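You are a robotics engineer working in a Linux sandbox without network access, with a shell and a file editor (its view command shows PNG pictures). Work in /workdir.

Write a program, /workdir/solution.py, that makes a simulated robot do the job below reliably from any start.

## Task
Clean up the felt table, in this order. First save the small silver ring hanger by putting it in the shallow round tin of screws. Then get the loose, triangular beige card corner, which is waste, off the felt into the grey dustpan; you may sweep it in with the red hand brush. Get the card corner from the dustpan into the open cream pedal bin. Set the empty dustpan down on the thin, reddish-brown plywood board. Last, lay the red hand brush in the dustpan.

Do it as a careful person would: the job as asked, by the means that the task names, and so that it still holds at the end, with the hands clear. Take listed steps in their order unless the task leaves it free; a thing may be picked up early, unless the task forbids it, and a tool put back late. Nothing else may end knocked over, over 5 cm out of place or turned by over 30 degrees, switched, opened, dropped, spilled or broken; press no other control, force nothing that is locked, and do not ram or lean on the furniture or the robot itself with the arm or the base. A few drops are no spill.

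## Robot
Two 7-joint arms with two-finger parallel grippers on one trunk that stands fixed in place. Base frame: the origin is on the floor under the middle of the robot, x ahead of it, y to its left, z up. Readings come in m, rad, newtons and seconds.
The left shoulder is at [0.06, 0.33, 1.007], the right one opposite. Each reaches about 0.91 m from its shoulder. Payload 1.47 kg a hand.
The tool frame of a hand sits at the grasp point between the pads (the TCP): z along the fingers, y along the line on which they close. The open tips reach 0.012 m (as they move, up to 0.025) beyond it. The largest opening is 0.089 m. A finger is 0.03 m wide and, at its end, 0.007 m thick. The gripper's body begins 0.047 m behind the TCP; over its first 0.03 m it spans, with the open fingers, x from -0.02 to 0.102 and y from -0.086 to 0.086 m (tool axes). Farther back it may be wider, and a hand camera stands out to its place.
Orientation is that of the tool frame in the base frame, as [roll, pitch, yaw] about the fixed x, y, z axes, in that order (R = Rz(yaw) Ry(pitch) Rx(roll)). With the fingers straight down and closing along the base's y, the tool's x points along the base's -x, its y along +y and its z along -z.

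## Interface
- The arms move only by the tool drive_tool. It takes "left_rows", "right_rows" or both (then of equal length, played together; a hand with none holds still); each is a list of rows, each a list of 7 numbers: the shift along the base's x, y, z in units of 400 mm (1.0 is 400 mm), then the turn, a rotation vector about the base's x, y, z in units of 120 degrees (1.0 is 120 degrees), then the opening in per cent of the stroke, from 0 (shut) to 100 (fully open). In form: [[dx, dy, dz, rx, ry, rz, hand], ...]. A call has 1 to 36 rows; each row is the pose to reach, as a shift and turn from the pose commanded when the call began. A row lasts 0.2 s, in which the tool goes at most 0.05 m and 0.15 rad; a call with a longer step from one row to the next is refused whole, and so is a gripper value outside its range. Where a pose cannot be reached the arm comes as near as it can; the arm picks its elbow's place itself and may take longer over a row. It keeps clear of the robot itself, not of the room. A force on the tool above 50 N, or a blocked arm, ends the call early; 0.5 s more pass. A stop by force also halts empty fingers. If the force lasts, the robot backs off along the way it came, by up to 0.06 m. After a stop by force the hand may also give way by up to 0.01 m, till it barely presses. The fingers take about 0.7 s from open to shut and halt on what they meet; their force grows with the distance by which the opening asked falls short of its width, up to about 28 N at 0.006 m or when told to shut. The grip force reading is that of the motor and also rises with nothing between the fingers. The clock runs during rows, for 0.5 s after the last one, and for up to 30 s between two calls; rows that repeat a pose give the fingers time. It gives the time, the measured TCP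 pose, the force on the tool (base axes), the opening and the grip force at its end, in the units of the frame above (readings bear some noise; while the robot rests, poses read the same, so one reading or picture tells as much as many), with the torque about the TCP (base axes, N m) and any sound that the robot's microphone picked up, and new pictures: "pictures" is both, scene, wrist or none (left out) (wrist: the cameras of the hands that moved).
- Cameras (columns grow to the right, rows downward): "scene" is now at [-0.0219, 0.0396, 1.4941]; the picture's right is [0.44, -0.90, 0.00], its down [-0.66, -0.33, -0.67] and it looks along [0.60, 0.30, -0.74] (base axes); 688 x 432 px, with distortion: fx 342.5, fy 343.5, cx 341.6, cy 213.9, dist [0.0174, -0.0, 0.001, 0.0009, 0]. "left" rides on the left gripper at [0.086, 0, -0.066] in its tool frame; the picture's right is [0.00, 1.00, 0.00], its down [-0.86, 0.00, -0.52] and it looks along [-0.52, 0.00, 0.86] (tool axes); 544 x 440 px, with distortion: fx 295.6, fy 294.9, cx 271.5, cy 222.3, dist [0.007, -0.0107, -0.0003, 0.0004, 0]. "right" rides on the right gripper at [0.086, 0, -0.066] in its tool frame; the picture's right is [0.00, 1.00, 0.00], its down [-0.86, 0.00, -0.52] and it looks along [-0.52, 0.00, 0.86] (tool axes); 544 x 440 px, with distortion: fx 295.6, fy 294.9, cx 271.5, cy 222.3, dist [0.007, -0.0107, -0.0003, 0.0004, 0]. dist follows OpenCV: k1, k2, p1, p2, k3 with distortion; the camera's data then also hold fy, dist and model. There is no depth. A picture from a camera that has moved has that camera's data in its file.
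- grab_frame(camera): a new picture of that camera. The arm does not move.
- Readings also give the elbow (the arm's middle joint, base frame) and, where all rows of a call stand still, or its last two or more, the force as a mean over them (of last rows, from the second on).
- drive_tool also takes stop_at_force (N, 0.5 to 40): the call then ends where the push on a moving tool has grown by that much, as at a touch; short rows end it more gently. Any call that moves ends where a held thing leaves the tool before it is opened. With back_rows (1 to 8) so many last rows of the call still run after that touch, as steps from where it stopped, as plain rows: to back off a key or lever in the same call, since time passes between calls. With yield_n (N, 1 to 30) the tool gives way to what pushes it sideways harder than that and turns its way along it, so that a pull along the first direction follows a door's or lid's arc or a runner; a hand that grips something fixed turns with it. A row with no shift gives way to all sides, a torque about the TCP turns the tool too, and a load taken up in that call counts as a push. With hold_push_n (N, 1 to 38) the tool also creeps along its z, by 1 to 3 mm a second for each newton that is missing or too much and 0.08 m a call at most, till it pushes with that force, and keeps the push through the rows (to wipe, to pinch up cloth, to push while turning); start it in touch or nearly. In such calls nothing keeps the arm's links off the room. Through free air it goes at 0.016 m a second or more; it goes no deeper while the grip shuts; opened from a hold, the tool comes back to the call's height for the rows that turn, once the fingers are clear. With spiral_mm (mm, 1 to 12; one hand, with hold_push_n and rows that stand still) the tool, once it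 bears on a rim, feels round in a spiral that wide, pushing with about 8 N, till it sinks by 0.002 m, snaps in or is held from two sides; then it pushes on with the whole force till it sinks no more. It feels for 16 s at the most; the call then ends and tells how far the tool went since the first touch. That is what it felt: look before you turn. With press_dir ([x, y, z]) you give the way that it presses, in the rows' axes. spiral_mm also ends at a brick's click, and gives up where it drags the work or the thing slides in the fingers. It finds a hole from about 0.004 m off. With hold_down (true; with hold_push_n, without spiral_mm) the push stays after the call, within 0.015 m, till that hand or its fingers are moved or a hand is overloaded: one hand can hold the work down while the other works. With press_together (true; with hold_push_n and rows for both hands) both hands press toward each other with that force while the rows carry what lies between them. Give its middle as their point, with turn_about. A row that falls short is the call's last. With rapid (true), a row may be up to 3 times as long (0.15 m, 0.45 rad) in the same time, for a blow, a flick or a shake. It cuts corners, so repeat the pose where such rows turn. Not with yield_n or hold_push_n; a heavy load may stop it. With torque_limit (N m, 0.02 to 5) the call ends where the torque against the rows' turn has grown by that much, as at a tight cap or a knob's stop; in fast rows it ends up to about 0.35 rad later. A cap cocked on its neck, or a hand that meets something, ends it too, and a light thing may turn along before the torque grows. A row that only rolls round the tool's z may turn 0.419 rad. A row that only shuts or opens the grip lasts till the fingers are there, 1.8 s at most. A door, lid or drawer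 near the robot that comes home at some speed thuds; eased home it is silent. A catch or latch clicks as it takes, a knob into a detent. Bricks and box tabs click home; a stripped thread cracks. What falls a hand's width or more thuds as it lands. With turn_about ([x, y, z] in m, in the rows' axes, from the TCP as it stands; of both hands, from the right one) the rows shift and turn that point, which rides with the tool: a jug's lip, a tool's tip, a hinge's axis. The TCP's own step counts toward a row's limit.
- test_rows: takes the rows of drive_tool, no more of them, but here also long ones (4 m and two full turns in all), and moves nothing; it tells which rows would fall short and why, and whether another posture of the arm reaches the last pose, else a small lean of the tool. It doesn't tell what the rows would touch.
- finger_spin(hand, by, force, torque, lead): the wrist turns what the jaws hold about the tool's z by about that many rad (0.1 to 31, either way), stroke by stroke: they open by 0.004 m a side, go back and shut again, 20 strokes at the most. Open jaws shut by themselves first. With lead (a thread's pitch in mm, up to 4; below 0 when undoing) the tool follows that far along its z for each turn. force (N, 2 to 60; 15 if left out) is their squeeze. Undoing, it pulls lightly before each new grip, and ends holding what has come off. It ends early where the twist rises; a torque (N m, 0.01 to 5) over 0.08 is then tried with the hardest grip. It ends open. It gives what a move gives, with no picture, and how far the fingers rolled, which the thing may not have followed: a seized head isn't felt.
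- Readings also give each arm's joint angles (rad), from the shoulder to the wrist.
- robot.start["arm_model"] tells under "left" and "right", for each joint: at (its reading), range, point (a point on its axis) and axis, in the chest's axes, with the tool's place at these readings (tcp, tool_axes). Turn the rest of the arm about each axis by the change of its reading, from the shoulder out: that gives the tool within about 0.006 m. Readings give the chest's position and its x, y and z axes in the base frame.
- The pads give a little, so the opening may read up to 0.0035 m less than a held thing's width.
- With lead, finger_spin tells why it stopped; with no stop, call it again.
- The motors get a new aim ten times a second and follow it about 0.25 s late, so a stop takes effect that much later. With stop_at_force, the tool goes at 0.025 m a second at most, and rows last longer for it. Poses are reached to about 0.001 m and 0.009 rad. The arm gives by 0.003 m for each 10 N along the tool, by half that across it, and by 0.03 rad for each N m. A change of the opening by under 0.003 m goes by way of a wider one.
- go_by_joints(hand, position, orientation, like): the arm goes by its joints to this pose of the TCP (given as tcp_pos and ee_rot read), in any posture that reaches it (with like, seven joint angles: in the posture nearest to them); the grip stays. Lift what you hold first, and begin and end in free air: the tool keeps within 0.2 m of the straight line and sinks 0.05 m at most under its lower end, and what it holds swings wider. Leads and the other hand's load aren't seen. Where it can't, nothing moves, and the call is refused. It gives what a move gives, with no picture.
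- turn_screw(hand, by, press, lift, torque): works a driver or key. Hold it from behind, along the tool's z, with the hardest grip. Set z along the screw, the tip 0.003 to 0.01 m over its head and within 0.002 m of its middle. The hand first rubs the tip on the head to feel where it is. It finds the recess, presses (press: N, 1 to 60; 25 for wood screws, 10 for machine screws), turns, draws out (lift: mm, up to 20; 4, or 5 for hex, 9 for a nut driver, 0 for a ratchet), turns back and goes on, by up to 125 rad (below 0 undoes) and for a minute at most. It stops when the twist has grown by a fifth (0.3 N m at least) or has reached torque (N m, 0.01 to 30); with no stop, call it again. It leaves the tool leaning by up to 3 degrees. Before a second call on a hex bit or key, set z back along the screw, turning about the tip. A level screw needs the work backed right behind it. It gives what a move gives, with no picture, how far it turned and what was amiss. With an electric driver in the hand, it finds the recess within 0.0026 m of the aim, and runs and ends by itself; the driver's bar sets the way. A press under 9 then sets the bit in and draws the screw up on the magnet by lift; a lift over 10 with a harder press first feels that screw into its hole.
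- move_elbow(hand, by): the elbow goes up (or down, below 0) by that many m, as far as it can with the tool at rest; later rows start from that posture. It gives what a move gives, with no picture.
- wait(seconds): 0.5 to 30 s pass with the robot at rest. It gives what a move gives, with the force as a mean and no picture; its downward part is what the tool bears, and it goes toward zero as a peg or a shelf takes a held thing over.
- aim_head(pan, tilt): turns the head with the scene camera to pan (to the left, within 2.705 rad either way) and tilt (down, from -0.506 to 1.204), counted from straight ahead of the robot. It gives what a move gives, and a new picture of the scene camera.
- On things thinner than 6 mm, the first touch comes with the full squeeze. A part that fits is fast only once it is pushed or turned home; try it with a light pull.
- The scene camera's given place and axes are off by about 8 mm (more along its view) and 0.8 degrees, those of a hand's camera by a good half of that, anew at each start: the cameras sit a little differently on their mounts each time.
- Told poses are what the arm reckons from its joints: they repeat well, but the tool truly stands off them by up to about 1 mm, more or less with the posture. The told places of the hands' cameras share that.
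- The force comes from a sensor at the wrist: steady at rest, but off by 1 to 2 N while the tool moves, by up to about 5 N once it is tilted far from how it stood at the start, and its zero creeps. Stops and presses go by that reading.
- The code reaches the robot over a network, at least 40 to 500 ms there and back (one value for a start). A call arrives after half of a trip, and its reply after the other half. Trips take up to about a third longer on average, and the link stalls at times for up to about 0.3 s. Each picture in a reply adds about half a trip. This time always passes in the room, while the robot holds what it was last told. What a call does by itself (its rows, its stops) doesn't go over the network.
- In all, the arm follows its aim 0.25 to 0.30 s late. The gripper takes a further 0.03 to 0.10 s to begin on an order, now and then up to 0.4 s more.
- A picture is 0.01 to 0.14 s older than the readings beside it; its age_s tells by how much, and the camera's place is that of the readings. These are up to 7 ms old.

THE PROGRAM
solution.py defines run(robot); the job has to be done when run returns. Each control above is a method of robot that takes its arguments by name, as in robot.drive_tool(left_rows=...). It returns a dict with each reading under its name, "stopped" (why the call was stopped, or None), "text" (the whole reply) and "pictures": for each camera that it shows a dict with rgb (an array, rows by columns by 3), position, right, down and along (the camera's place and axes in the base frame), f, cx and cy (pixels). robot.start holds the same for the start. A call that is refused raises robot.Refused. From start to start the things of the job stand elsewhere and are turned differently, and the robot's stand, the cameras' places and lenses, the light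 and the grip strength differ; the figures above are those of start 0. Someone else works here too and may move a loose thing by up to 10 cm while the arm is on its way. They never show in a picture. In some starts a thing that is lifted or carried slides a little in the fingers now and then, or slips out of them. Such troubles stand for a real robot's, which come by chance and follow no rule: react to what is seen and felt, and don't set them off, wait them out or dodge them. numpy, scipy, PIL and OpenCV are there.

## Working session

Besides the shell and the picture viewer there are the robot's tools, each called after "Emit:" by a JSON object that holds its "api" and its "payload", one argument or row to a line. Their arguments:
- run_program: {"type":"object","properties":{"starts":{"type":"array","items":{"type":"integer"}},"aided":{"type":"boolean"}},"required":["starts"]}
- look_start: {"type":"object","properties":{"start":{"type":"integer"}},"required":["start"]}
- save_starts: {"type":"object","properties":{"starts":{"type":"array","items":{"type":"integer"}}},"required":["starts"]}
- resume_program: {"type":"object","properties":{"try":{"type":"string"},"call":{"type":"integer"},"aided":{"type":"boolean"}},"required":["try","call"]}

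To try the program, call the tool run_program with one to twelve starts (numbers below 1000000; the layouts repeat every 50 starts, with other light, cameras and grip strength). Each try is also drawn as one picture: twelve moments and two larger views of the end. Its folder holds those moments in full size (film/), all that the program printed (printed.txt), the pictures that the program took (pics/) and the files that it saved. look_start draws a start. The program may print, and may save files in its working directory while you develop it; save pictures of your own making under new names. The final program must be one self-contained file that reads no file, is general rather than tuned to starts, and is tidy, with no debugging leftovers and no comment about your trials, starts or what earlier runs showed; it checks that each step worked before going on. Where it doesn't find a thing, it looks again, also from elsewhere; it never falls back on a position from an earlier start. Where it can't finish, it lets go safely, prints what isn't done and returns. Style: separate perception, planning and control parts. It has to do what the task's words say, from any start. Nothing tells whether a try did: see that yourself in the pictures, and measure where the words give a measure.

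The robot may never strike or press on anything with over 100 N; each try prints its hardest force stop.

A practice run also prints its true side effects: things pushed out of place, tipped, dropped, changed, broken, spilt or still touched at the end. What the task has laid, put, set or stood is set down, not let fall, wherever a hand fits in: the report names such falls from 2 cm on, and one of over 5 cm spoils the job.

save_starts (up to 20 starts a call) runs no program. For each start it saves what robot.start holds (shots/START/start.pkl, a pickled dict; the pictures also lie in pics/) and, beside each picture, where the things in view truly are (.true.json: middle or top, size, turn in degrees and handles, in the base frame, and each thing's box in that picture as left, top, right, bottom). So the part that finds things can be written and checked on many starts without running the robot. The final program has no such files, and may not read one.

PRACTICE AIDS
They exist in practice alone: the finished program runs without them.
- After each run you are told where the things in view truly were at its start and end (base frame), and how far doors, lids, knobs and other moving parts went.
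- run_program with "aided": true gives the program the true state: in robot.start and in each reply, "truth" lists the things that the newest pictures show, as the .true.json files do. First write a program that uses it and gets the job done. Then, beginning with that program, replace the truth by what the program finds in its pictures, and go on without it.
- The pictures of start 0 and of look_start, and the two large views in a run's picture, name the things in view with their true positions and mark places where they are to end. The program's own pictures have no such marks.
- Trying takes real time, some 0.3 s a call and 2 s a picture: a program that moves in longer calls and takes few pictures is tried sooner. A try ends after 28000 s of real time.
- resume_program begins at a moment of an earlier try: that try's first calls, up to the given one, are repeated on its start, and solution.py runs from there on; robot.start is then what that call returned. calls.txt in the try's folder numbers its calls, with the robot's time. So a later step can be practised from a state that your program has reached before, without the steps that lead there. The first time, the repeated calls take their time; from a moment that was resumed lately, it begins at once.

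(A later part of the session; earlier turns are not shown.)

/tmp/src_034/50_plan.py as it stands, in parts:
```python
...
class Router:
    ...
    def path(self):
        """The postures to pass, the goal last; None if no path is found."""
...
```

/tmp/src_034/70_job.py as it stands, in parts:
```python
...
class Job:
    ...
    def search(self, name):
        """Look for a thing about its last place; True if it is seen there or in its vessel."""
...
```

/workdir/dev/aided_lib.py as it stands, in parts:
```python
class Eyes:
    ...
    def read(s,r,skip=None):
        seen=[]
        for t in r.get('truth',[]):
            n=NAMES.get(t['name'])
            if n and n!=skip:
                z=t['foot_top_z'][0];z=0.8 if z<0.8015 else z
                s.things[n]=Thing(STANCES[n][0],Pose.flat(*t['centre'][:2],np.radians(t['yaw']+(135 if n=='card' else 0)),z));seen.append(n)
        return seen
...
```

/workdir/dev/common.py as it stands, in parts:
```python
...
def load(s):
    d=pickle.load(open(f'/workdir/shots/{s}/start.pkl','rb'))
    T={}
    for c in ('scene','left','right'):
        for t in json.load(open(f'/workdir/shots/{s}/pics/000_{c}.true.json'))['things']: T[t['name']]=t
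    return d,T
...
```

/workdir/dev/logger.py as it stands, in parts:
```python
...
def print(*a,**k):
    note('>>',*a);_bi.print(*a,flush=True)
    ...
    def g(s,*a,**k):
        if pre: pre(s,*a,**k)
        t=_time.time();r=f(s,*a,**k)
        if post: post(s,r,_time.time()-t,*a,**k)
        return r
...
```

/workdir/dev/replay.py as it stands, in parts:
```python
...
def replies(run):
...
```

```bash
cd /workdir && grep -n "=====\|>>" runs/035_start122/log.txt | cut -c1-120 | head -20; awk '/===== take dustpan/{f=1} f' runs/035_start122/log.txt | cut -c1-200 | head -75
```

```text
33:===== take hanger None
46:===== put hanger tin
57:===== look hanger None
62:===== take card None
80:===== put card dustpan
95:===== look card None
99:===== take card None
121:===== put card bin
135:===== look card None
149:===== take dustpan None
161:===== put dustpan board
177:===== look dustpan None
181:===== take brush None
193:===== put brush dustpan
206:>> Trying again: something has moved.
207:===== put brush None
220:===== take dustpan None
229:>> Trying again: the dustpan is not where it was.
230:===== look dustpan None
240:===== look dustpan None
===== take dustpan None
 93  174.8 drive l p[0.361 0.504 1.262] w0.0296 g0 F[0.2 0.1 0.2] 
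 94  176.0 go_by l p[0.491 0.327 1.12 ] w0.0296 g0 F[ 0.4 -0.3 -0.1] 
 95  177.2 go_by l p[0.49  0.153 0.949] w0.0296 g0 F[ 0.5 -0.1  0.1] 
 96    0.0 grab_ left
  find dustpan 2/0
 97  181.2 drive l p[0.491 0.156 0.875] w0.0296 g0 F[ 0.3 -0.1  0.6] 
 98    0.0 grab_ left
  find dustpan 2/-0
 99  183.8 drive l p[0.493 0.158 0.834] w0.0296 g0 F[-0.1 -0.3  0.4] 
100  185.7 drive l p[0.493 0.158 0.834] w0.0029 g26 F[ 0.2 -0.6  0.1]  [dustpan (0.373, 0.188, 0.832, -90.0, 0) rel[ 0.029 -0.12   0.009]]
101  187.6 drive l p[0.493 0.157 0.949] w0.0032 g25 F[ 0.3 -0.3 -2.2]  [dustpan (0.372, 0.187, 0.945, -90.0, 1) rel[ 0.029 -0.121  0.011]]
===== put dustpan board
102  189.8 go_by l p[0.582 0.13  0.949] w0.0032 g26 F[ 0.3  0.  -2.1]  [dustpan (0.49, 0.214, 0.949, -118.0, 1) rel[ 0.029 -0.12   0.011]]
103  191.2 go_by l p[0.665 0.113 0.944] w0.0032 g25 F[ 0.5 -0.6 -2.2]  [dustpan (0.622, 0.229, 0.945, -146.0, 2) rel[ 0.029 -0.12   0.011]]
104  192.6 go_by l p[0.742 0.114 0.952] w0.0032 g25 F[ 0.  -0.5 -2.2]  [dustpan (0.756, 0.238, 0.95, -172.0, 1) rel[ 0.03 -0.12  0.01]]
105    0.0 grab_ left
  find board NO
106  194.5 aim_h 
  find board 8/2
107  198.4 drive l p[0.738 0.113 0.879] w0.0032 g25 F[ 0.8 -0.1 -1.9]  [dustpan (0.752, 0.236, 0.877, -171.0, 1) rel[ 0.031 -0.119  0.011]]
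108    0.0 grab_ left
  find board NO
109  199.9 aim_h 
  find board NO
110  203.0 drive l p[0.739 0.114 0.837] w0.0029 g26 F[ 0.5 -0.3 -1.4] STOP stopped in row 3 (left hand): the force on the tool changed by as much as was asked; the commanded pose now li [dustpan (0.75
111  205.1 drive l p[0.739 0.114 0.837] w0.0179 g0 F[ 0.5 -0.2  0.5] 
112  207.0 drive l p[0.739 0.113 0.953] w0.0179 g0 F[ 0.4 -0.1  0.3] 
===== look dustpan None
113    0.0 grab_ left
  find dustpan 3/-1
  transfer left c1.1 g0.4 x-0.04 lean 15 roll 0 0.3s
===== take brush None
114  208.9 drive l p[0.739 0.112 0.953] w0.0460 g0 F[ 0.4 -0.6  0.2] 
115  210.1 go_by l p[0.779 0.324 0.969] w0.0460 g0 F[0.1 0.1 0.1] 
116  211.3 go_by l p[0.756 0.527 0.982] w0.0460 g0 F[ 0.4 -0.2 -0.4] 
117    0.0 grab_ left
  find brush 2/1
118  215.7 drive l p[0.757 0.528 0.906] w0.0460 g0 F[ 0.7 -0.1  0.3] 
119    0.0 grab_ left
  find brush 2/0
120  218.5 drive l p[0.757 0.531 0.867] w0.0460 g0 F[ 0.7 -0.1  0.5] 
121  220.4 drive l p[0.757 0.53  0.867] w0.0360 g28 F[ 0.3 -0.4  0.4] 
122  222.4 drive l p[0.757 0.529 0.982] w0.0360 g27 F[ 0.7 -0.1 -1.9]  [brush (0.78, 0.549, 0.946, 43.0, 29) rel[0.02  0.002 0.043]]
===== put brush dustpan
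  route 3 0.03 [0.039 0.077] 0.1s
123  223.9 go_by l p[0.741 0.505 0.992] w0.0360 g27 F[ 0.3  0.  -2.5]  [brush (0.767, 0.518, 0.954, 25.0, 34) rel[0.021 0.001 0.043]]
124  225.2 go_by l p[0.726 0.48  1.006] w0.0360 g28 F[ 0.3 -0.3 -1.8]  [brush (0.752, 0.484, 0.965, 5.0, 38) rel[0.021 0.001 0.044]]
125  226.7 go_by l p[0.721 0.43  0.998] w0.0360 g27 F[ 0.2 -0.5 -2. ]  [brush (0.742, 0.419, 0.956, -28.0, 40) rel[0.021 0.    0.044]]
126  228.1 go_by l p[0.712 0.378 0.994] w0.0360 g28 F[ 0.4 -0.9 -1.5]  [dustpan (0.724, 0.228, 0.836, -165.0, 0) rel[0.115 0.061 0.175]] [brush (0.724, 0.355, 0.953, -61.0, 37) rel[ 0.021 -0.     0.04
127  229.5 go_by l p[0.699 0.327 0.994] w0.0360 g27 F[ 0.7 -0.1 -1.4]  [dustpan (0.65, 0.178, 0.836, -174.0, 0) rel[0.11  0.046 0.188]] [brush (0.699, 0.297, 0.955, -91.0, 31) rel[ 0.02  -0.001  0.044
128  230.8 go_by l p[0.67  0.302 0.988] w0.0360 g27 F[ 0.4  0.  -2.4]  [dustpan (0.644, 0.173, 0.836, -177.0, 0) rel[ 0.086 -0.024  0.18 ]] [brush (0.659, 0.274, 0.951, -112.0, 30) rel[ 0.02  -0.001  
129    0.0 grab_ left
  find dustpan NO
130  232.4 aim_h 
  find dustpan 4/-0
131  233.6 drive l p[0.67  0.302 0.989] w0.0360 g27 F[ 0.4 -0.4 -2. ] 
>> Trying again: something has moved.
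===== put brush None
  route 2 0.03 [0.069 0.048] 0.1s
132  235.1 go_by l p[0.695 0.342 0.989] w0.0360 g27 F[ 0.5 -0.4 -1.7]  [dustpan (0.672, 0.175, 0.836, 177.0, 0) rel[0.132 0.039 0.181]] [brush (0.697, 0.314, 0.95, -84.0, 34) rel[ 0.021 -0.     0.043]
133  236.5 go_by l p[0.711 0.38  0.987] w0.0360 g27 F[ 0.2 -0.5 -1.5]  [dustpan (0.731, 0.193, 0.836, 172.0, 0) rel[0.147 0.083 0.172]] [brush (0.725, 0.358, 0.945, -58.0, 38) rel[ 0.021 -0.     0.044
134  237.8 go_by l p[0.727 0.417 0.983] w0.0360 g27 F[ 0.6 -0.8 -2.1]  [dustpan (0.79, 0.264, 0.836, 175.0, 0) rel[0.118 0.1   0.16 ]] [brush (0.748, 0.405, 0.942, -31.0, 39) rel[ 0.021 -0.     0.044]
135  239.1 go_by l p[0.738 0.455 0.982] w0.0360 g27 F[ 0.4 -0.5 -2.2]  [dustpan (0.82, 0.34, 0.836, 177.0, 0) rel[0.075 0.112 0.152]] [brush (0.764, 0.453, 0.942, -4.0, 37) rel[0.021 0.001 0.043]]
136  240.4 go_by l p[0.749 0.493 0.982] w0.0360 g28 F[ 0.7 -0.9 -1.9]  [dustpan (0.85, 0.42, 0.835, -170.0, 2) rel[0.044 0.109 0.153]] [brush (0.776, 0.503, 0.943, 21.0, 34) rel[0.021 0.001 0.044]]
137  241.8 go_by l p[0.757 0.529 0.981] w0.0360 g27 F[ 0.8 -0.8 -2. ]  [dustpan (0.862, 0.497, 0.834, -160.0, 1) rel[0.014 0.095 0.156]] [brush (0.781, 0.549, 0.945, 43.0, 29) rel[0.02  0.001 0.043]]
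138  245.5 drive l p[0.757 0.53  0.907] w0.0360 g27 F[-0.1 -1.2 -0.2]  [dustpan (0.877, 0.526, 0.834, -163.0, 1) rel[0.062 0.085 0.093]] [brush (0.784, 0.554, 0.875, 43.0, 13) rel[0.026 0.001 0.041]]
139  248.0 drive l p[0.758 0.531 0.873] w0.0360 g28 F[ 1.  -0.3 -0.8] STOP stopped in row 3 (left hand): the force on the tool changed by as much as was asked; the commanded pose now li [dustpan (0.88
140  249.6 drive l p[0.758 0.53  0.873] w0.0556 g0 F[ 0.4 -0.4  0.3] 
141  251.5 drive l p[0.757 0.53  0.982] w0.0556 g0 F[0.8 0.3 0.4] 
  transfer left c0.3 g0.0 x0.03 lean 0 roll 0 0.0s
===== take dustpan None
142  252.8 drive l p[0.757 0.53  0.982] w0.0296 g0 F[ 0.6 -0.7  0.5] 
143  254.2 go_by l p[0.705 0.396 0.98 ] w0.0296 g0 F[ 1.2  0.  -0.1] 
144  256.4 go_by l p[0.606 0.29  0.951] w0.0296 g0 F[ 0.4 -0.4  0.1] 
```

View /workdir/runs/035_start122/film.png

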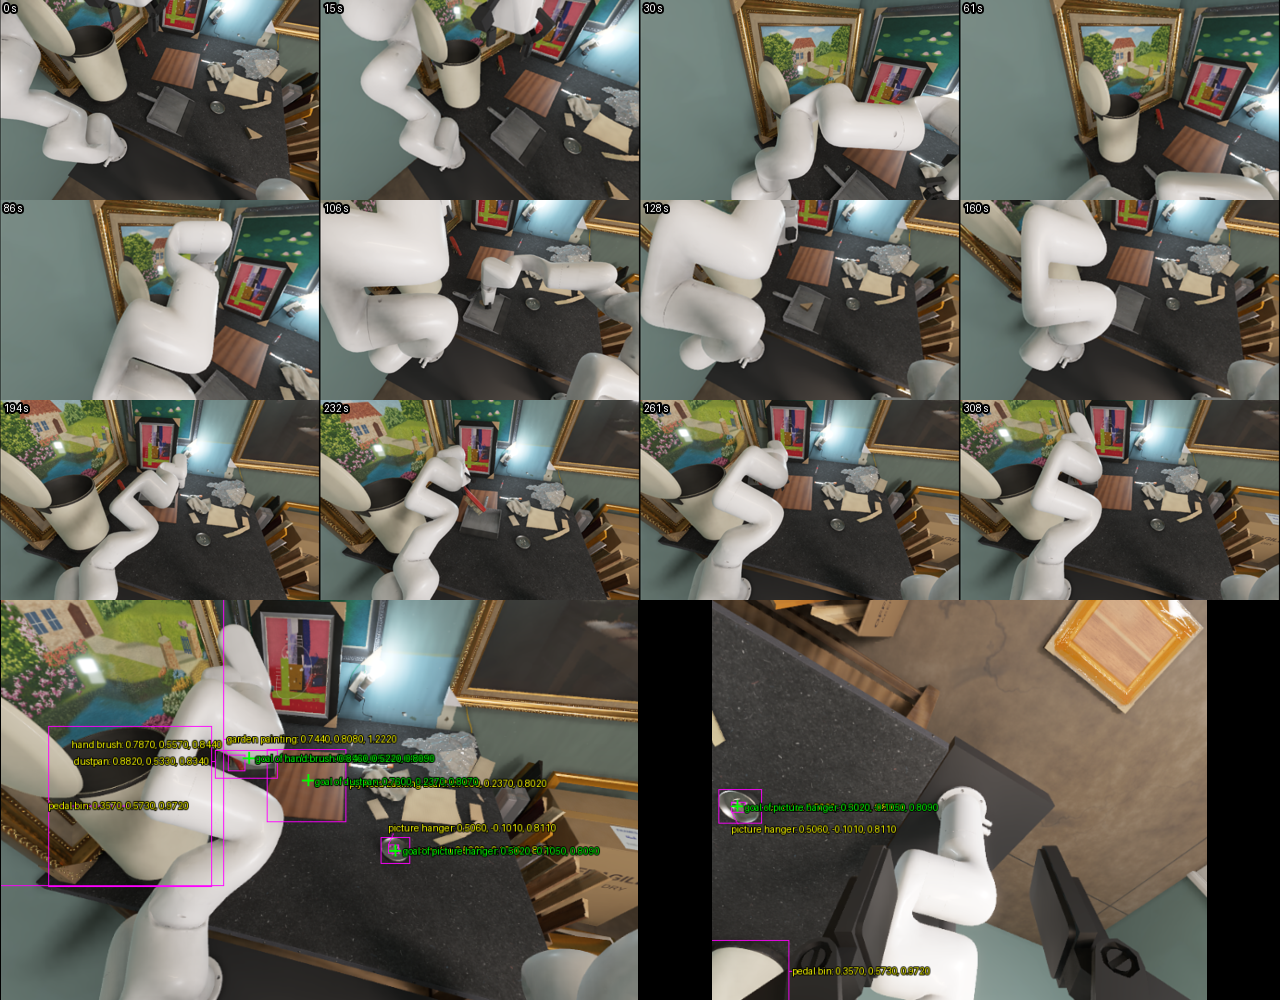

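```bash
cd /workdir && cat > /tmp/piv.py <<'EOF'
import re,glob,os
for f in sorted(glob.glob('/workdir/runs/0[23]*/log.txt')):
    L=open(f).read().split('\n');tr=None;cur=None;out=[]
    for l in L:
        if l.strip().startswith('transfer'): tr=l.strip()
        if l.startswith('===== take brush'): cur=dict(tr=tr,t=[],g=[],rel=[]);out.append(cur)
        elif l.startswith('===== take'): cur=None
        m=re.search(r'w(\S+) g(\d+).*\[brush \(([^)]*)\) rel\[([^\]]*)\]',l)
        if m and cur is not None and int(m.group(2))>5:
            cur['t'].append(int(float(m.group(3).split(',')[4])));cur['g'].append(int(m.group(2)))
    for c in out:
        if c['t']: print(f.split('/')[-2],c['tr'][9:-5],'g',max(c['g']),'tilt',c['t'][:14])
EOF
python /tmp/piv.py > /tmp/piv.txt; wc -l /tmp/piv.txt; grep " x-" /tmp/piv.txt | cut -c1-160; echo; grep -v " x-" /tmp/piv.txt | awk '{print $5}' | sort | uniq -c
```

```text
128 /tmp/piv.txt
020_start8 left c3.7 g0.7 x-0.04 lean 61 roll -60 g 28 tilt [31, 29, 29, 29, 29]
020_start9 right c3.2 g0.6 x-0.04 lean 33 roll -30 g 27 tilt [2, 3, 13, 16, 12, 2, 3, 2]
024_start33 left c2.0 g0.4 x-0.04 lean 30 roll 0 g 27 tilt [1, 17, 16, 16, 17, 15, 1]
024_start35 left c3.9 g0.8 x-0.04 lean 61 roll -60 g 22 tilt [90]
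025_start9 right c2.8 g0.6 x-0.04 lean 33 roll -30 g 28 tilt [1, 9, 14, 14, 10, 1, 1, 0]
026_start59 right c2.8 g0.6 x-0.04 lean 33 roll -30 g 24 tilt [0, 0, 9, 13, 12, 7, 0, 0, 0]
028_start72 left c1.2 g0.4 x-0.04 lean 15 roll 0 g 28 tilt [3, 33, 36, 37, 36, 33, 28, 15, 0]
029_start79 left c1.9 g0.4 x-0.04 lean 30 roll 0 g 28 tilt [11, 7, 12, 13, 11, 8, 11, 11, 1]
031_start109 right c2.6 g0.6 x-0.04 lean 33 roll -30 g 28 tilt [1, 14, 20, 25, 24, 20, 14, 23, 26, 26, 17, 16, 3]
031_start109 right c2.8 g0.6 x-0.04 lean 33 roll -30 g 28 tilt [6, 13, 14, 10, 6, 7, 2]
035_start122 left c1.1 g0.4 x-0.04 lean 15 roll 0 g 28 tilt [29, 34, 38, 40, 37, 31, 30, 34, 38, 39, 37, 34, 29, 13]
035_start127 left c3.0 g0.6 x-0.04 lean 33 roll 30 g 28 tilt [3, 2, 3, 2, 2, 2]
035_start129 left c2.0 g0.4 x-0.04 lean 30 roll 0 g 28 tilt [2, 12, 20, 23, 19, 11, 2, 3, 0]

     14 tilt
     27 x0.03
     48 x0.04
      9 x0.07
     15 x0.08
      2 x0.11
```

```bash
cd /workdir && cat dev/logger.py | cut -c1-260; sed -n 30,273p dev/src/30_view.py
```

```text
import pickle as _pk, builtins as _bi, time as _time
NAMES={'picture hanger':'hanger','screw tin':'tin','card corner':'card','dustpan':'dustpan','pedal bin':'bin','plywood backing board':'board','hand brush':'brush'}
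np.set_printoptions(precision=3,suppress=True,linewidth=220)
_call=Arms.call;LAST={};PICS=[];CTX={};_LOG=[]
def note(*a):
    if not _LOG: _LOG.append(open('log.txt','w'))
    _bi.print(*a,file=_LOG[0],flush=True)
def print(*a,**k):
    note('>>',*a);_bi.print(*a,flush=True)
def dump(control,a,r):
    r=r and {k:({c:{x:y for x,y in p.items() if x!='rgb'} for c,p in (v or {}).items()} if k=='pictures' else v) for k,v in r.items()}
    with open('replies.pkl','ab') as f: _pk.dump((control,a,r),f)
def keep(arms,r):
    for c,p in (r.get('pictures') or {}).items():
        H=arms;load=H.load
        PICS.append(dict(camera=c,position=np.array(p['position']),along=np.array(p['along']),n=CTX.get('n',0),stage=CTX.get('stage'),truth=r.get('truth'),
            readings={k:v for k,v in arms.readings.items() if k.startswith(('left_','right_'))},
            load=(H.hand,load.shape.name,load.pose.p,load.pose.R) if load else None))
        _pk.dump(PICS,open('pics.pkl','wb'))
def call(self,control,**a):
    if not PICS: keep(self,self.robot.start);dump('start',{},self.robot.start)
    CTX['n']=CTX.get('n',0)+1
    try: r=_call(self,control,**a)
    except self.robot.Refused as e: note('REFUSED',control,e,a.get('like'));dump(control,a,None);raise
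    keep(self,r);dump(control,a,r)
    h=a.get('hand') or ('left' if 'left_rows' in a else 'right' if 'right_rows' in a else None);o='%3d %6.1f %s '%(CTX['n'],r.get('time',0),control[:5])
    if h: o+='%s p%s w%.4f g%.0f F%s '%(h[0],self.pose(h).p,self.width(h),r[h+'_gripper_force'],np.array(r[h+'_wrist_force']))
    if 'camera' in a: o+=a['camera']
    if 'like' in a and abs(self.joints(h)-a['like']).max()>.15: o+='dq%s '%(self.joints(h)-a['like']).round(2)
    if r.get('stopped'): o+='STOP '+r['stopped'][:110]
    snd=[l for l in r.get('text','').split('\n') if 'heard' in l.lower() or 'thud' in l.lower()]
    if snd: o+=' SOUND %s'%snd
    for t in r.get('truth') or []:
        n=NAMES.get(t['name'])
        if n:
            v=(*t['centre'],t['yaw'],t['tilt'])
            if n in LAST and (norm(np.array(v[:3])-LAST[n][:3])>0.002 or abs(v[3]-LAST[n][3])>1.5 or abs(v[4]-LAST[n][4])>1.5):
                o+=' [%s %s'%(n,v)
                if h: o+=' rel%s'%self.pose(h).local(v[:3])
                o+=']';LAST[n]=v
            LAST.setdefault(n,v)
    note(o);return r
Arms.call=call

def _wrap(cls,fn,pre=None,post=None):
    f=getattr(cls,fn)
    def g(s,*a,**k):
        if pre: pre(s,*a,**k)
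        t=_time.time();r=f(s,*a,**k)
        if post: post(s,r,_time.time()-t,*a,**k)
        return r
    setattr(cls,fn,g)
def _stage(*a): CTX['stage']=a if len(a)>1 else a[0];note('=====',*a)
def _err(th):
    n=th.shape.name
    if n not in LAST: return '%s(%.3f %.3f %.0f)'%(n,*th.pose.p[:2],np.degrees(th.pose.yaw))
    v=LAST[n];sym={'board':180,'tin':1e-6}.get(n,360);k=STANCES[n].index(th.shape)
    return '%s%s %.0f/%.0f'%(n,'*'*k,1000*norm(th.pose.p[:2]-v[:2]),(np.degrees(th.pose.yaw)-v[3]-(135 if n=='card' else 0)+sym/2)%sym-sym/2)
def _plan(p): return p and '%s c%.1f g%.1f x%.2f lean %.0f roll %.0f'%(p.hand,p.cost,p.goal.cost,p.grasp.pose.p[0],np.degrees(np.arccos(-p.grasp.pose.R[2,2])),np.degrees(np.arcsin(p.grasp.pose.R[2,1])))
CTX['stage']='survey'
_wrap(Job,'survey',None,lambda s,r,t:note('survey',[_err(x) for x in s.eyes.things.values()],s.eyes.walls,s.eyes.front))
_wrap(Job,'search',lambda s,n:_stage('look',n,None))
_wrap(Job,'stand_back',lambda s:_stage('end',None,None))
_wrap(Job,'stow',lambda s,n:note('stowed',n))
_wrap(Handler,'take',lambda s,p:_stage('take',p.shape.name,None))
_wrap(Handler,'put',lambda s,g,t,target=None:_stage('put',s.arms.load.shape.name,target))
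_wrap(Planner,'transfer',None,lambda s,r,t,*a:note('  transfer',_plan(r),'%.1fs'%t))
_wrap(Planner,'relay',None,lambda s,r,t,*a:print('relay',a[0].shape.name,'direct %.1f'%a[3],_plan(r),'%.0fs'%t))
_wrap(Planner,'vantage',None,lambda s,r,t,*a:note('  vantage',a[0],a[1],r and r[0],'%.1fs'%t))
_wrap(Router,'path',None,lambda s,r,t:(r is None or len(r)>1) and note('  route',r and len(r),s.margin,s.end_clearance,'%.1fs'%t))
_wrap(Eyes,'find',None,lambda s,r,t,n,v:note('  find',_err(s.things[n]) if r else n+' NO'))
_wrap(Eyes,'review',lambda s,*a,**k:CTX.update(d=set(s.doubted)),lambda s,r,t,*a,**k:set(s.doubted)-CTX['d'] and note('  DOUBT',set(s.doubted)-CTX['d']))
_hit=hanger_in_tin;_cib=card_in_bin
def hanger_in_tin(v,t): r=_hit(v,t);note('  in tin %.2f'%r);return r
def card_in_bin(v,t): r=_cib(v,t);note('  in bin %.0f'%(r*1e6));return r

def grow(mask, by):
    """Dilate a mask by so many pixels, or erode it if that is below zero."""
    disc = cv2.getStructuringElement(cv2.MORPH_ELLIPSE, (2 * abs(by) + 1,) * 2)
    return (cv2.dilate if by > 0 else cv2.erode)(mask.astype(np.uint8), disc) > 0


ANY = (-9, -8, 8, 9)
# For each colour, the bounds (none, full, full, none) on brightness, red, yellow and red less yellow.
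COLOURS = {
    "felt": ((-9, -8, .25, .5), (-.16, -.1, .06, .12), (-.3, -.2, .07, .14), ANY),
    "dark": ((-9, -8, .3, .6), (-.2, -.12, .1, .18), (-.3, -.2, .15, .25), ANY),
    "grey": ((-.05, .25, 8, 9), (-.13, -.07, .04, .09), (-.2, -.12, .03, .08), ANY),
    "steel": ((.05, .35, 8, 9), (-.17, -.12, .04, .09), (-.12, -.06, .11, .17), ANY),
    "cream": ((.45, .8, 8, 9), (-.12, -.07, .06, .1), (-.05, 0, .15, .21), ANY),
    "wood": ((-.4, -.1, 8, 9), (.05, .13, .48, .6), (-.1, -.03, .42, .5), (-.03, .02, .22, .32)),
    "sheen": ((1.0, 1.3, 8, 9), (-.04, 0, .2, .3), (-.2, -.12, .05, .12), (-.03, 0, .22, .32)),
    "card": ((-.5, -.1, 1.3, 1.5), (.05, .1, .2, .26), (.1, .16, .36, .45), (-.26, -.19, -.05, -.01)),
    "red": (ANY, (.35, .6, 8, 9), ANY, (.25, .42, 8, 9)),
    "bristle": ((-.5, .1, 8, 9), (-.03, .01, .15, .3), (.07, .13, .36, .45), (-9, -8, -.09, -.04)),
    "gold": (ANY, (.03, .1, .5, .6), (.4, .5, 8, 9), (-9, -8, -.15, -.08)),
}


def edge_field(image, faint):
    """The direction of the edges in an image as two rasters; edges fainter than a level count less."""
    gx, gy = (cv2.Sobel(blur(image, 0.8), cv2.CV_32F, k, 1 - k) / 8 for k in (0, 1))
    strength = gx * gx + gy * gy + faint ** 2
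    return (gx * gx - gy * gy) / strength, 2 * gx * gy / strength


def paint(image, outline, value):
    if outline is not None:
        cv2.fillConvexPoly(image, cv2.convexHull(np.round(outline * 8).astype(np.int32)), value, shift=3)


class View:
    """One picture without its lens distortion, the camera's place, and what the robot leaves in sight."""

    NEAR = 0.03

    def __init__(self, camera, picture, cameras, robot_balls, things=(), carried=()):
        self.camera, self.cameras = camera, cameras
        axes = np.stack([picture[k] for k in ("right", "down", "along")], 1)
        self.told = Pose(np.array(picture["position"]), Rotation.from_matrix(axes).as_matrix())
        self.focal = np.array([picture["f"], picture.get("fy", picture["f"])])
        self.centre = np.array([picture["cx"], picture["cy"]])
        self.size = picture["rgb"].shape[:2]
        lens = np.vstack([np.column_stack([np.diag(self.focal), self.centre]), UP])
        dist = np.array(picture.get("dist", np.zeros(5)), float)
        self.rgb, framed = (cv2.undistort(np.ascontiguousarray(image), lens, dist)
                            for image in (picture["rgb"], np.ones(self.size, np.float32)))
        self.free = grow(framed > 0.99, -1) & ~self.cover(*robot_balls) & ~self.shadow(carried, 0, 0.008)
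        self.close = self.told.p[2] < TABLE + 0.33 or any(
            shape is BIN and norm((pose.p - self.told.p)[:2]) < 0.28 for shape, pose in things)
        self.colour = self.against_felt(self.free & ~self.shadow(things, 0))
        self.likenesses = {}

    @property
    def pose(self):
        return self.told @ self.cameras.offset[self.camera]

    def pixels(self, local):
        """Pixels of points given in the camera's frame; those behind it lie far outside."""
        return np.clip(local[..., :2] / np.maximum(local[..., 2:], 1e-4), -50, 50) * self.focal + self.centre

    def project(self, points):
        return self.pixels(self.pose.local(points))

    def outline(self, local):
        """The pixels that span a convex body given in the camera's frame; None if it lies behind."""
        ahead = local[:, 2] > self.NEAR
        if ahead.all():
            return self.pixels(local)
        if not ahead.any():
            return None
        front, back = local[ahead][:, None], local[~ahead][None]
        cuts = front + (back - front) * (front[..., 2:] - self.NEAR) / (front[..., 2:] - back[..., 2:])
        return self.pixels(np.vstack([local[ahead], cuts.reshape(-1, 3)]))

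    def on_plane(self, pixels, z):
        flat = (np.asarray(pixels, float) - self.centre) / self.focal
        return meet_plane(self.pose, np.column_stack([flat, np.ones(len(flat))]), z)

    def cover(self, centres, radii):
        """The mask of the pixels that balls cover."""
        mask = np.zeros(self.size, np.uint8)
        for centre, radius in zip(self.pose.local(centres), radii):
            if norm(centre) > 1.2 * radius:
                side = unit(np.cross(centre, [0.01, 1.0, 0.0]))
                axes = np.stack([side, np.cross(unit(centre), side), unit(centre)])
                wide = radius / np.sqrt(1 - (radius / norm(centre)) ** 2)
                paint(mask, self.outline(centre + ring(wide, 0, 12) @ axes), 1)
        return mask > 0

    def shadow(self, things, above, margin=0.005):
        """The mask of the pixels taken up by those parts of some things that reach above a height."""
        mask = np.zeros(self.size, np.uint8)
        for shape, pose in things:
            for part in shape.parts:
                points = pose.place(part.points)
                if points[:, 2].max() > above:
                    swollen = part.points + margin * np.sign(part.points - part.points.mean(0))
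                    paint(mask, self.outline(self.pose.local(pose.place(swollen))), 1)
        return mask > 0

    def sample(self, image, points):
        """The values of an image at a raster of points, and zero where these are out of sight."""
        uv = self.project(points).astype(np.float32)
        return cv2.remap(np.asarray(image, np.float32), uv[..., 0], uv[..., 1], cv2.INTER_LINEAR)

    def against_felt(self, bare):
        """Logarithms of brightness, red over green and green over blue, all taken from the felt's."""
        r, g, b = np.moveaxis(np.log(blur(self.rgb, 0.6) + 5), 2, 0)
        colour = np.stack([(r + 2 * g + b) / 4, blur(r - g, 0.7), blur(g - b, 0.7)])
        rows, cols = (a.ravel() for a in np.mgrid[0:self.size[0]:6, 0:self.size[1]:6])
        spots = self.on_plane(np.stack([cols, rows], 1), TABLE)
        near = bare[rows, cols] & (spots[:, 0] > 0.15) & (norm(spots[:, :2]) < 1.2)
        values = colour[:, rows, cols].T
        usual, leeway = self.cameras.felt.get(self.camera, np.array([np.log(52), 0.03, 0.03])), 0.07
        if self.camera not in self.cameras.felt:
            leeway = 0.22
        values = values[near & (abs(values[:, 1:] - usual[1:]).max(1) < leeway) & (abs(values[:, 0] - usual[0]) < 0.8)]
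        if len(values) >= 80:
            darkest = values[values[:, 0] <= np.percentile(values[:, 0], 40)]
            off = abs(values - np.median(darkest, 0)) / (0.5, 0.06, 0.06)
            usual = np.median(values[off.max(1) <= max(1, off.max(1).min())], 0)
            self.cameras.felt.setdefault(self.camera, usual)
        return colour - usual.astype(np.float32)[:, None, None]

    def likeness(self, colour):
        """How much each pixel looks like a named colour, from 0 to 1."""
        if colour not in self.likenesses:
            self.likenesses[colour] = (self.standing_out() if colour == "mirror" else
                                       np.maximum(self.within("wood"), self.within("sheen")) if colour == "wood" else
                                       self.within(colour))
        return self.likenesses[colour]

    def within(self, colour):
        light, red, yellow = self.colour
        ramps = [np.minimum((value - a) / (b - a), (d - value) / (d - c))
                 for value, (a, b, c, d) in zip((light, red, yellow, red - yellow), COLOURS[colour])]
        glare = 0.8 * (colour in ("cream", "steel", "grey", "sheen")) * (self.rgb.min(2) > 235)
        return np.clip(np.minimum.reduce(ramps), glare, 1).astype(np.float32)

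    def standing_out(self):
        """How much each pixel differs from what lies round it; a shadow on the felt does not count."""
        size = 2 * int(0.03 * self.focal[0] / max(self.pose.p[2] - TABLE, 0.12)) + 1
        light, red = self.colour[:2]
        usual_light, usual_red = (
            (cv2.medianBlur(np.clip(128 + gain * value, 0, 255).astype(np.uint8), size) - np.float32(127.5)) / gain
            for value, gain in ((light, 50), (red, 100)))
        contrast = np.maximum(light - usual_light, (usual_light - light) * (usual_light > 0.4))
        contrast = np.maximum(contrast, 1.5 * (usual_red - red))
        return np.clip((contrast - 0.1) / 0.25, 0, 1) * np.clip((0.2 - red) / 0.08, 0, 1)

    @cached_property
    def edges(self):
        return edge_field(self.colour[0], 0.015)

    @cached_property
    def felt(self):
        """The mask of what looks like felt, with its speckles."""
        return cv2.medianBlur(self.likeness("felt"), 5) > 0.2


def meet_plane(camera, rays, z):
    world = rays @ camera.R.T
    return camera.p + world * ((z - camera.p[2]) / np.minimum(world[:, 2], -1e-3))[:, None]


class Cameras:
    """Finds how each camera truly sits, by making all pictures agree on the felt's speckles."""

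    CAMERAS = ("scene", "left", "right")
    SPREAD = np.array([[.006, .006, .010, .010, .010, .010]] + [[.003, .003, .005, .005, .005, .005]] * 2)
    GRID = Grid((0.0, -1.2), (1.3, 1.2), 0.002)
    PATCH, SEARCH = 22, 26

    def __init__(self):
        self.errors = np.zeros((3, 6))
        self.offset = self.offsets(self.errors)
        self.felt, self.maps, self.ties, self.tied = {}, [], [], []

    def offsets(self, errors):
        return {camera: Pose(e[:3], Rotation.from_rotvec(e[3:]).as_matrix())
                for camera, e in zip(self.CAMERAS, errors)}

    def speckles(self, view):
        """The fine pattern of the felt, seen from above, and where it is in plain sight."""
        points = self.GRID.points(TABLE)
        light = view.sample(view.colour[0], points)
        pattern = np.clip(blur(light, 0.9) - blur(light, 3.5), -0.12, 0.12)
        near = norm(points - view.pose.p) < 1.35
        plain = (view.sample(grow(view.free & ~grow(grow(~view.felt, -3), 4), -2), points) > 0.99) & near
        return pattern * plain, plain

    def add(self, view):
        """Tie a picture to the earlier ones and solve for the mounts again, unless its kind is well tied."""
        kind = (view.camera, view.pose.p[2] < TABLE + 0.3)
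        if self.tied.count(kind) >= (4 if view.camera == "scene" else 2):
            return
        pattern, plain = self.speckles(view)
        entry, ties = (view, view.pose, pattern, plain), len(self.ties)
        shared = [np.count_nonzero(plain & other[3]) for other in self.maps]
        for k in np.argsort(shared)[::-1][:4]:
            self.tie(entry, self.maps[k])
        if len(self.ties) > ties or len(self.maps) < 5:
            self.maps.append(entry)
            self.tied.append(kind)
        if len(self.ties) > ties:
            solved = least_squares(self.misfit, (self.errors / self.SPREAD).ravel(), max_nfev=15)
            self.errors = solved.x.reshape(3, 6) * self.SPREAD
            self.offset = self.offsets(self.errors)

    def tie(self, first, second):
        half, reach = self.PATCH, self.PATCH + self.SEARCH
        share = cv2.blur((first[3] & second[3]).astype(np.float32), (2 * half + 1,) * 2)
        rows, cols = np.nonzero(share[reach:-reach:half, reach:-reach:half] > 0.8)
        pairs = []
        for k in np.unique(np.linspace(0, len(rows) - 1, min(len(rows), 70)).astype(int)):
            row, col = reach + rows[k] * half, reach + cols[k] * half
            patch = first[2][row - half:row + half + 1, col - half:col + half + 1]
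            field = second[2][row - reach:row + reach + 1, col - reach:col + reach + 1]
            score = cv2.matchTemplate(field, patch, cv2.TM_CCORR_NORMED)
            r, c = np.unravel_index(score.argmax(), score.shape)
            if 0 < r < len(score) - 1 and 0 < c < len(score) - 1 and score[r, c] > 5 * score.std():
                dr, dc = (0.5 * (a - b) / (a + b - 2 * score[r, c]) for a, b in (
                    (score[r - 1, c], score[r + 1, c]), (score[r, c - 1], score[r, c + 1])))
                pairs.append((row, col, row + r + dr - self.SEARCH, col + c + dc - self.SEARCH))
        if len(pairs) >= 4:
            pairs = np.array(pairs)
            self.ties.append([(view, pose.local(self.GRID.point(*pairs[:, k:k + 2].T, TABLE)))
                              for k, (view, pose, _, _) in ((0, first), (2, second))])

    def misfit(self, scaled):
        offset = self.offsets(scaled.reshape(3, 6) * self.SPREAD)
        parts = [scaled]
        for tie in self.ties:
            a, b = (meet_plane(view.told @ offset[view.camera], rays, TABLE) for view, rays in tie)
            gap = (a - b)[:, :2].ravel() / 0.003
            parts.append(gap / (1 + gap ** 2) ** 0.3 * min(1.0, np.sqrt(15 / len(a))))
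        return np.concatenate(parts)
```

```bash
cd /workdir && grep -E " x0\.(07|08|11|12|13)" /tmp/piv.txt | cut -c1-130 | head -30; cat > /tmp/com.py <<'EOF'
import sys,pickle,glob;sys.path.insert(0,'/workdir/dev')
import numpy as np
from scipy.spatial.transform import Rotation as Ro
for run in ['035_start119','035_start120','035_start123','035_start124','035_start128','035_start130','035_start122']:
    R=[]
    with open(f'/workdir/runs/{run}/replies.pkl','rb') as f:
        for _ in range(2000):
            try:R.append(pickle.load(f))
            except EOFError:break
    for (c0,a0,r0),(c,a,r) in zip(R,R[1:]):
        if not r or not r0 or 'left_gripper_width' not in r or 'left_gripper_width' not in r0: continue
        for h in('left','right'):
            if c=='drive_tool' and 0.02<r[h+'_gripper_width']<0.04 and r[h+'_gripper_force']>15 and r[h+'_tcp_pos'][2]-r0[h+'_tcp_pos'][2]>0.1:
                b=[t for t in r['truth'] if t['name']=='hand brush']
                dF=np.array(r[h+'_wrist_force'])-r0[h+'_wrist_force'];dM=np.array(r[h+'_moment'])-r0[h+'_moment']
                if b and abs(dF[2])>1:
                    b=b[0];arm=np.array([-dM[1],dM[0]])/dF[2];p=np.array(r[h+'_tcp_pos'])[:2]+arm-b['centre'][:2];y=np.radians(b['yaw'])
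                    print(run,h,dF,dM,'com x',round(p@[np.cos(y),np.sin(y)],3),'tilt',b['tilt'])
EOF
timeout 100 python /tmp/com.py
```

```text
022_start14 left c2.0 g0.5 x0.08 lean 58 roll 0 g 27 tilt [2, 3, 1, 1, 1]
022_start15 left c3.0 g0.6 x0.08 lean 41 roll -30 g 27 tilt [2, 4, 2, 4, 5]
022_start18 left c1.4 g0.4 x0.08 lean 45 roll 0 g 27 tilt [0, 0]
023_start21 left c1.7 g0.3 x0.07 lean 30 roll 0 g 28 tilt [0, 4, 3, 0, 0, 0]
023_start26 left c3.5 g0.6 x0.07 lean 41 roll -30 g 27 tilt [3, 3, 8, 15, 12, 6, 6, 6, 6, 11, 15, 14, 8, 8]
023_start27 left c3.1 g0.4 x0.07 lean 33 roll -30 g 26 tilt [2, 5, 5, 1, 1, 1]
023_start31 left c3.1 g0.3 x0.08 lean 33 roll 30 g 27 tilt [1, 5, 8, 13, 12, 8, 0, 0, 1]
024_start26 left c3.4 g0.6 x0.07 lean 41 roll -30 g 27 tilt [2, 2, 11, 15, 11, 1, 2, 1]
024_start32 left c2.9 g0.3 x0.08 lean 41 roll -30 g 28 tilt [0, 0, 2, 0, 0, 1]
024_start38 left c3.4 g0.5 x0.11 lean 41 roll 30 g 25 tilt [1, 3, 4, 1, 1, 1]
026_start52 left c2.3 g0.4 x0.08 lean 26 roll -22 g 28 tilt [0, 1, 0, 0, 0]
026_start62 left c1.5 g0.3 x0.07 lean 30 roll 0 g 28 tilt [1, 1, 1, 1, 0, 0]
028_start68 left c1.1 g0.3 x0.08 lean 30 roll 0 g 28 tilt [3, 3, 7, 6, 3, 3, 3]
028_start71 left c1.7 g0.3 x0.07 lean 30 roll 0 g 26 tilt [1, 2, 0, 0, 0]
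029_start64 left c2.0 g0.5 x0.08 lean 58 roll 0 g 28 tilt [0, 2, 0, 0, 0]
029_start77 left c3.1 g0.4 x0.07 lean 33 roll -30 g 27 tilt [1, 5, 5, 2, 1, 1]
029_start81 left c3.2 g0.3 x0.08 lean 33 roll 30 g 28 tilt [1, 9, 15, 14, 10, 1, 1, 1]
029_start82 left c3.1 g0.5 x0.08 lean 52 roll -30 g 27 tilt [1, 1, 1, 2]
030_start88 left c3.6 g0.6 x0.11 lean 41 roll -30 g 24 tilt [0, 1, 1, 1, 1, 1, 1]
031_start103 left c2.1 g0.3 x0.08 lean 58 roll 0 g 29 tilt [0, 7, 9, 6, 0, 1, 1]
032_start114 left c2.1 g0.5 x0.08 lean 58 roll 0 g 28 tilt [0, 3, 1, 1, 0]
032_start115 left c3.0 g0.6 x0.08 lean 41 roll -30 g 28 tilt [0, 3, 1, 0, 0, 0]
032_start118 left c1.4 g0.4 x0.08 lean 45 roll 0 g 28 tilt [1, 6, 6, 0, 0, 0]
035_start121 left c1.6 g0.3 x0.07 lean 30 roll 0 g 28 tilt [1, 1, 1, 1, 1]
035_start126 left c3.5 g0.6 x0.07 lean 41 roll -30 g 27 tilt [2, 4, 3, 1, 1, 2]
035_start131 left c3.4 g0.3 x0.08 lean 33 roll 30 g 27 tilt [2, 2, 13, 18, 17, 11, 2, 2, 2]
035_start119 left [ 0.2 -0.8 -2.6] [0.04 0.   0.01] com x 0.036 tilt 0
035_start120 left [-0.3 -0.4 -2.9] [ 0.06 -0.07 -0.01] com x 0.065 tilt 0
035_start123 left [ 0.3 -0.1 -5.1] [ 0.04 -0.03 -0.01] com x 0.036 tilt 1
035_start124 left [-0.2  0.3 -2.6] [-0.03 -0.03  0.  ] com x 0.039 tilt 0
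035_start128 left [ 0.1 -0.3 -2.7] [0.   0.01 0.  ] com x 0.03 tilt 2
035_start130 left [ 0.3 -0.2 -2.4] [-0.02  0.02 -0.02] com x 0.042 tilt 1
035_start122 left [ 0.4  0.3 -2.3] [-0.17  0.19  0.01] com x 0.08 tilt 29
```

```bash
cd /workdir/dev && ls -t *.py | head -40 | tr '\n' ' '; echo; cat common.py | cut -c1-220; ls /workdir/shots | tr '\n' ' '; for f in tplan.py sim.py; do [ -f $f ] && (echo "== $f"; cat $f | cut -c1-220); done
```

```text
troom.py moves.py t75c.py t75b.py t75.py troute.py tdrift.py common.py tbin4.py tbin3.py tbin2.py tbin.py dbg.py tgrasp.py tplan.py troute2.py grab_routes.py verdict.py pv.py brief.py trank.py tsurv.py tconf.py tview.py tedge.py godev.py tscale.py replay.py logger.py data.py tshow.py sh2.py ttrack.py twall.py tver.py tref.py tfind.py gbin.py ovl2.py show.py 
import pickle,json,glob,os
import numpy as np
def load(s):
    d=pickle.load(open(f'/workdir/shots/{s}/start.pkl','rb'))
    T={}
    for c in ('scene','left','right'):
        for t in json.load(open(f'/workdir/shots/{s}/pics/000_{c}.true.json'))['things']: T[t['name']]=t
    return d,T
def starts(): return sorted(int(os.path.basename(p)) for p in glob.glob('/workdir/shots/*'))
import cv2
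def proj(p,X):
    X=np.asarray(X,float);d=X-p['position'];z=d@p['along'];x=d@p['right']/z;y=d@p['down']/z;k=p['dist'];r2=x*x+y*y;f=1+k[0]*r2+k[1]*r2*r2
    u=p['f']*(x*f+2*k[2]*x*y+k[3]*(r2+2*x*x))+p['cx'];v=p['fy']*(y*f+k[2]*(r2+2*y*y)+2*k[3]*x*y)+p['cy']
    bad=(z<0.02)|(r2>2.5)
    return np.stack([np.where(bad,-99,u),np.where(bad,-99,v)],-1)
def ray(p,uv):
    K=np.array([[p['f'],0,p['cx']],[0,p['fy'],p['cy']],[0,0,1]]);n=cv2.undistortPoints(np.array(uv,float).reshape(-1,1,2),K,np.array(p['dist'],float)).reshape(-1,2)
    return n[:,:1]*p['right']+n[:,1:]*p['down']+p['along']
def onz(p,uv,z):
    r=ray(p,uv);return p['position']+r*((z-p['position'][2])/r[:,2])[:,None]
def tri(obs):
    A=np.zeros((3,3));b=np.zeros(3)
    for p,uv in obs:
        r=ray(p,[uv])[0];r/=np.linalg.norm(r);M=np.eye(3)-np.outer(r,r);A+=M;b+=M@p['position']
    X=np.linalg.solve(A,b);return X,[float(np.linalg.norm(proj(p,X)-uv).round(1)) for p,uv in obs]
def ortho(p,x0,x1,y0,y1,res,z=0.8,grid=0.1):
    xs=np.arange(x1,x0,-res);ys=np.arange(y1,y0,-res);X=np.stack(np.broadcast_arrays(xs[:,None],ys[None],z),-1);uv=proj(p,X).astype(np.float32)
    im=cv2.remap(p['rgb'],uv[...,0],uv[...,1],cv2.INTER_LINEAR)
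    if grid:
        for x in np.arange(np.ceil(x0/grid)*grid,x1,grid):
            r=int(round((x1-x)/res));im[max(r,0):r+1,::3]=(0,255,255);cv2.putText(im,'%.2f'%x,(0,r),0,0.35,(255,255,0))
        for y in np.arange(np.ceil(y0/grid)*grid,y1,grid):
            c=int(round((y1-y)/res));im[::3,max(c,0):c+1]=(0,255,255);cv2.putText(im,'%.2f'%y,(c,10),0,0.35,(255,255,0))
    return im
def loadpic(f):
    p=json.load(open(f[:-4]+'.json'));p={k:(np.array(v) if isinstance(v,list) else v) for k,v in p.items()};p['rgb']=cv2.imread(f)[...,::-1].copy();return p
def src():
    return ''.join(open(f).read() for f in sorted(glob.glob('/workdir/dev/src/*.py')))
def module():
    import types,sys
    open('/tmp/sol_mod.py','w').write(src());m=types.ModuleType('sol');exec(compile(src(),'/tmp/sol_mod.py','exec'),m.__dict__);return m
def balls_of(S,r):
    C=[];R=[]
    if 'left_joint angles' not in r:
        c,p=list(r['pictures'].items())[0]
        if c=='scene': return np.zeros((0,3)),np.zeros(0)
        tool=S.Pose(p['position'],np.stack([p['right'],p['down'],p['along']],1))@S.HAND_CAMERA.inverse();b=S.hand_balls(0.089)
        return tool.place(b[:,:3]),b[:,3]*1.1+0.003
    for h in S.HANDS:
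        c,rr,_=S.arm_balls(h,np.array(r[h+'_joint angles']),S.hand_balls(r[h+'_gripper_width']));C.append(c);R.append(rr)
    return np.vstack(C),np.concatenate(R)*1.1
NAMES={'picture hanger':'hanger','screw tin':'tin','card corner':'card','dustpan':'dustpan','pedal bin':'bin','plywood backing board':'board','hand brush':'brush'}
def truth_things(S,T):
    out={}
    for k,n in NAMES.items():
        if k in T:
            t=T[k];yaw=np.radians(t['yaw']+(135 if n=='card' else 0))
            out[n]=S.Thing(S.STANCES[n][0],S.Pose.flat(*t['centre'][:2],yaw))
    return out
def truth_wall(S,things):
    pan=things['dustpan'].pose;n=-pan.R[:,0];n=n*np.cos(0.13)-S.UP*np.sin(0.13)
    foot=pan.place((-(0.85-0.288),0,0));return [S.Wall(n,foot@n)]
OLD_SURVEY='''
def _survey(self):
    eyes = self.eyes
    views = eyes.start_views()
    for angle in (0.85, 0.2, -0.45):
        views.append(eyes.from_head(0.6 * heading(angle) + TABLE * UP))
    eyes.find("bin", views)
    views.append(eyes.from_head(middle_of(eyes.things["bin"])))
    eyes.doubted["bin"] = eyes.ANYWHERE
    eyes.lid_seen=True
    for name in LEAST:
        eyes.find(name, views)
    eyes.map_room(views)
Job.survey=_survey
'''
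_src=src
def src(): return _src()+(OLD_SURVEY if os.environ.get('OLD') else '')
0 1 10 11 12 13 14 15 16 17 18 19 2 20 21 22 23 24 25 26 27 28 29 3 30 31 32 33 34 35 36 37 38 39 4 5 6 7 8 9 == tplan.py
import sys,time; sys.path.insert(0,'/workdir/dev')
from common import *
S=module();np.set_printoptions(precision=2,suppress=True,linewidth=200)
for s in map(int,sys.argv[1:]):
    d,T=load(s);th=truth_things(S,T);W=truth_wall(S,th);J={h:np.array(d[h+'_joint angles']) for h in S.HANDS}
    out="%2d "%s;pan=th["dustpan"].pose;front=(pan.R[:,1],pan.p@pan.R[:,1]-.205)
    for name,target,gf in (('hanger','tin',S.goals_in_tin),('card','dustpan',S.card_goals_in_pan),('card','bin',S.goals_in_bin),('dustpan','board',S.goals_on_board),('brush','dustpan',S.brush_goals_in_pan)):
        if name not in th: continue
        t=time.time();P=S.Planner(th,W,front,J);gg=S.partial(gf,th[target]);G=gg(th[name].shape);x=P.transfer(th[name],gg)
        if x is None: out+='| %s NONE %.1fs'%(name[:4],time.time()-t);pose=G[0].pose
        else:
            pose=x.goal.pose;out+='| %s %s c%.1f g%.1f l%2d'%(name[:4],x.hand[0],x.cost,x.goal.cost,round(np.degrees(np.arccos(-x.grasp.pose.R[2,2]))))
            if name=='brush': out+=' x%.2f s%d gc%.1f'%(x.grasp.pose.p[0],round(np.degrees(np.arcsin(x.grasp.pose.R[2,1]))),x.grasp.cost)
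            out+=' %.0fs'%(time.time()-t)
        if target in('tin','bin'): del th[name]
        else: th[name]=S.Thing(th[name].shape,pose)
    print(out,flush=True)
```

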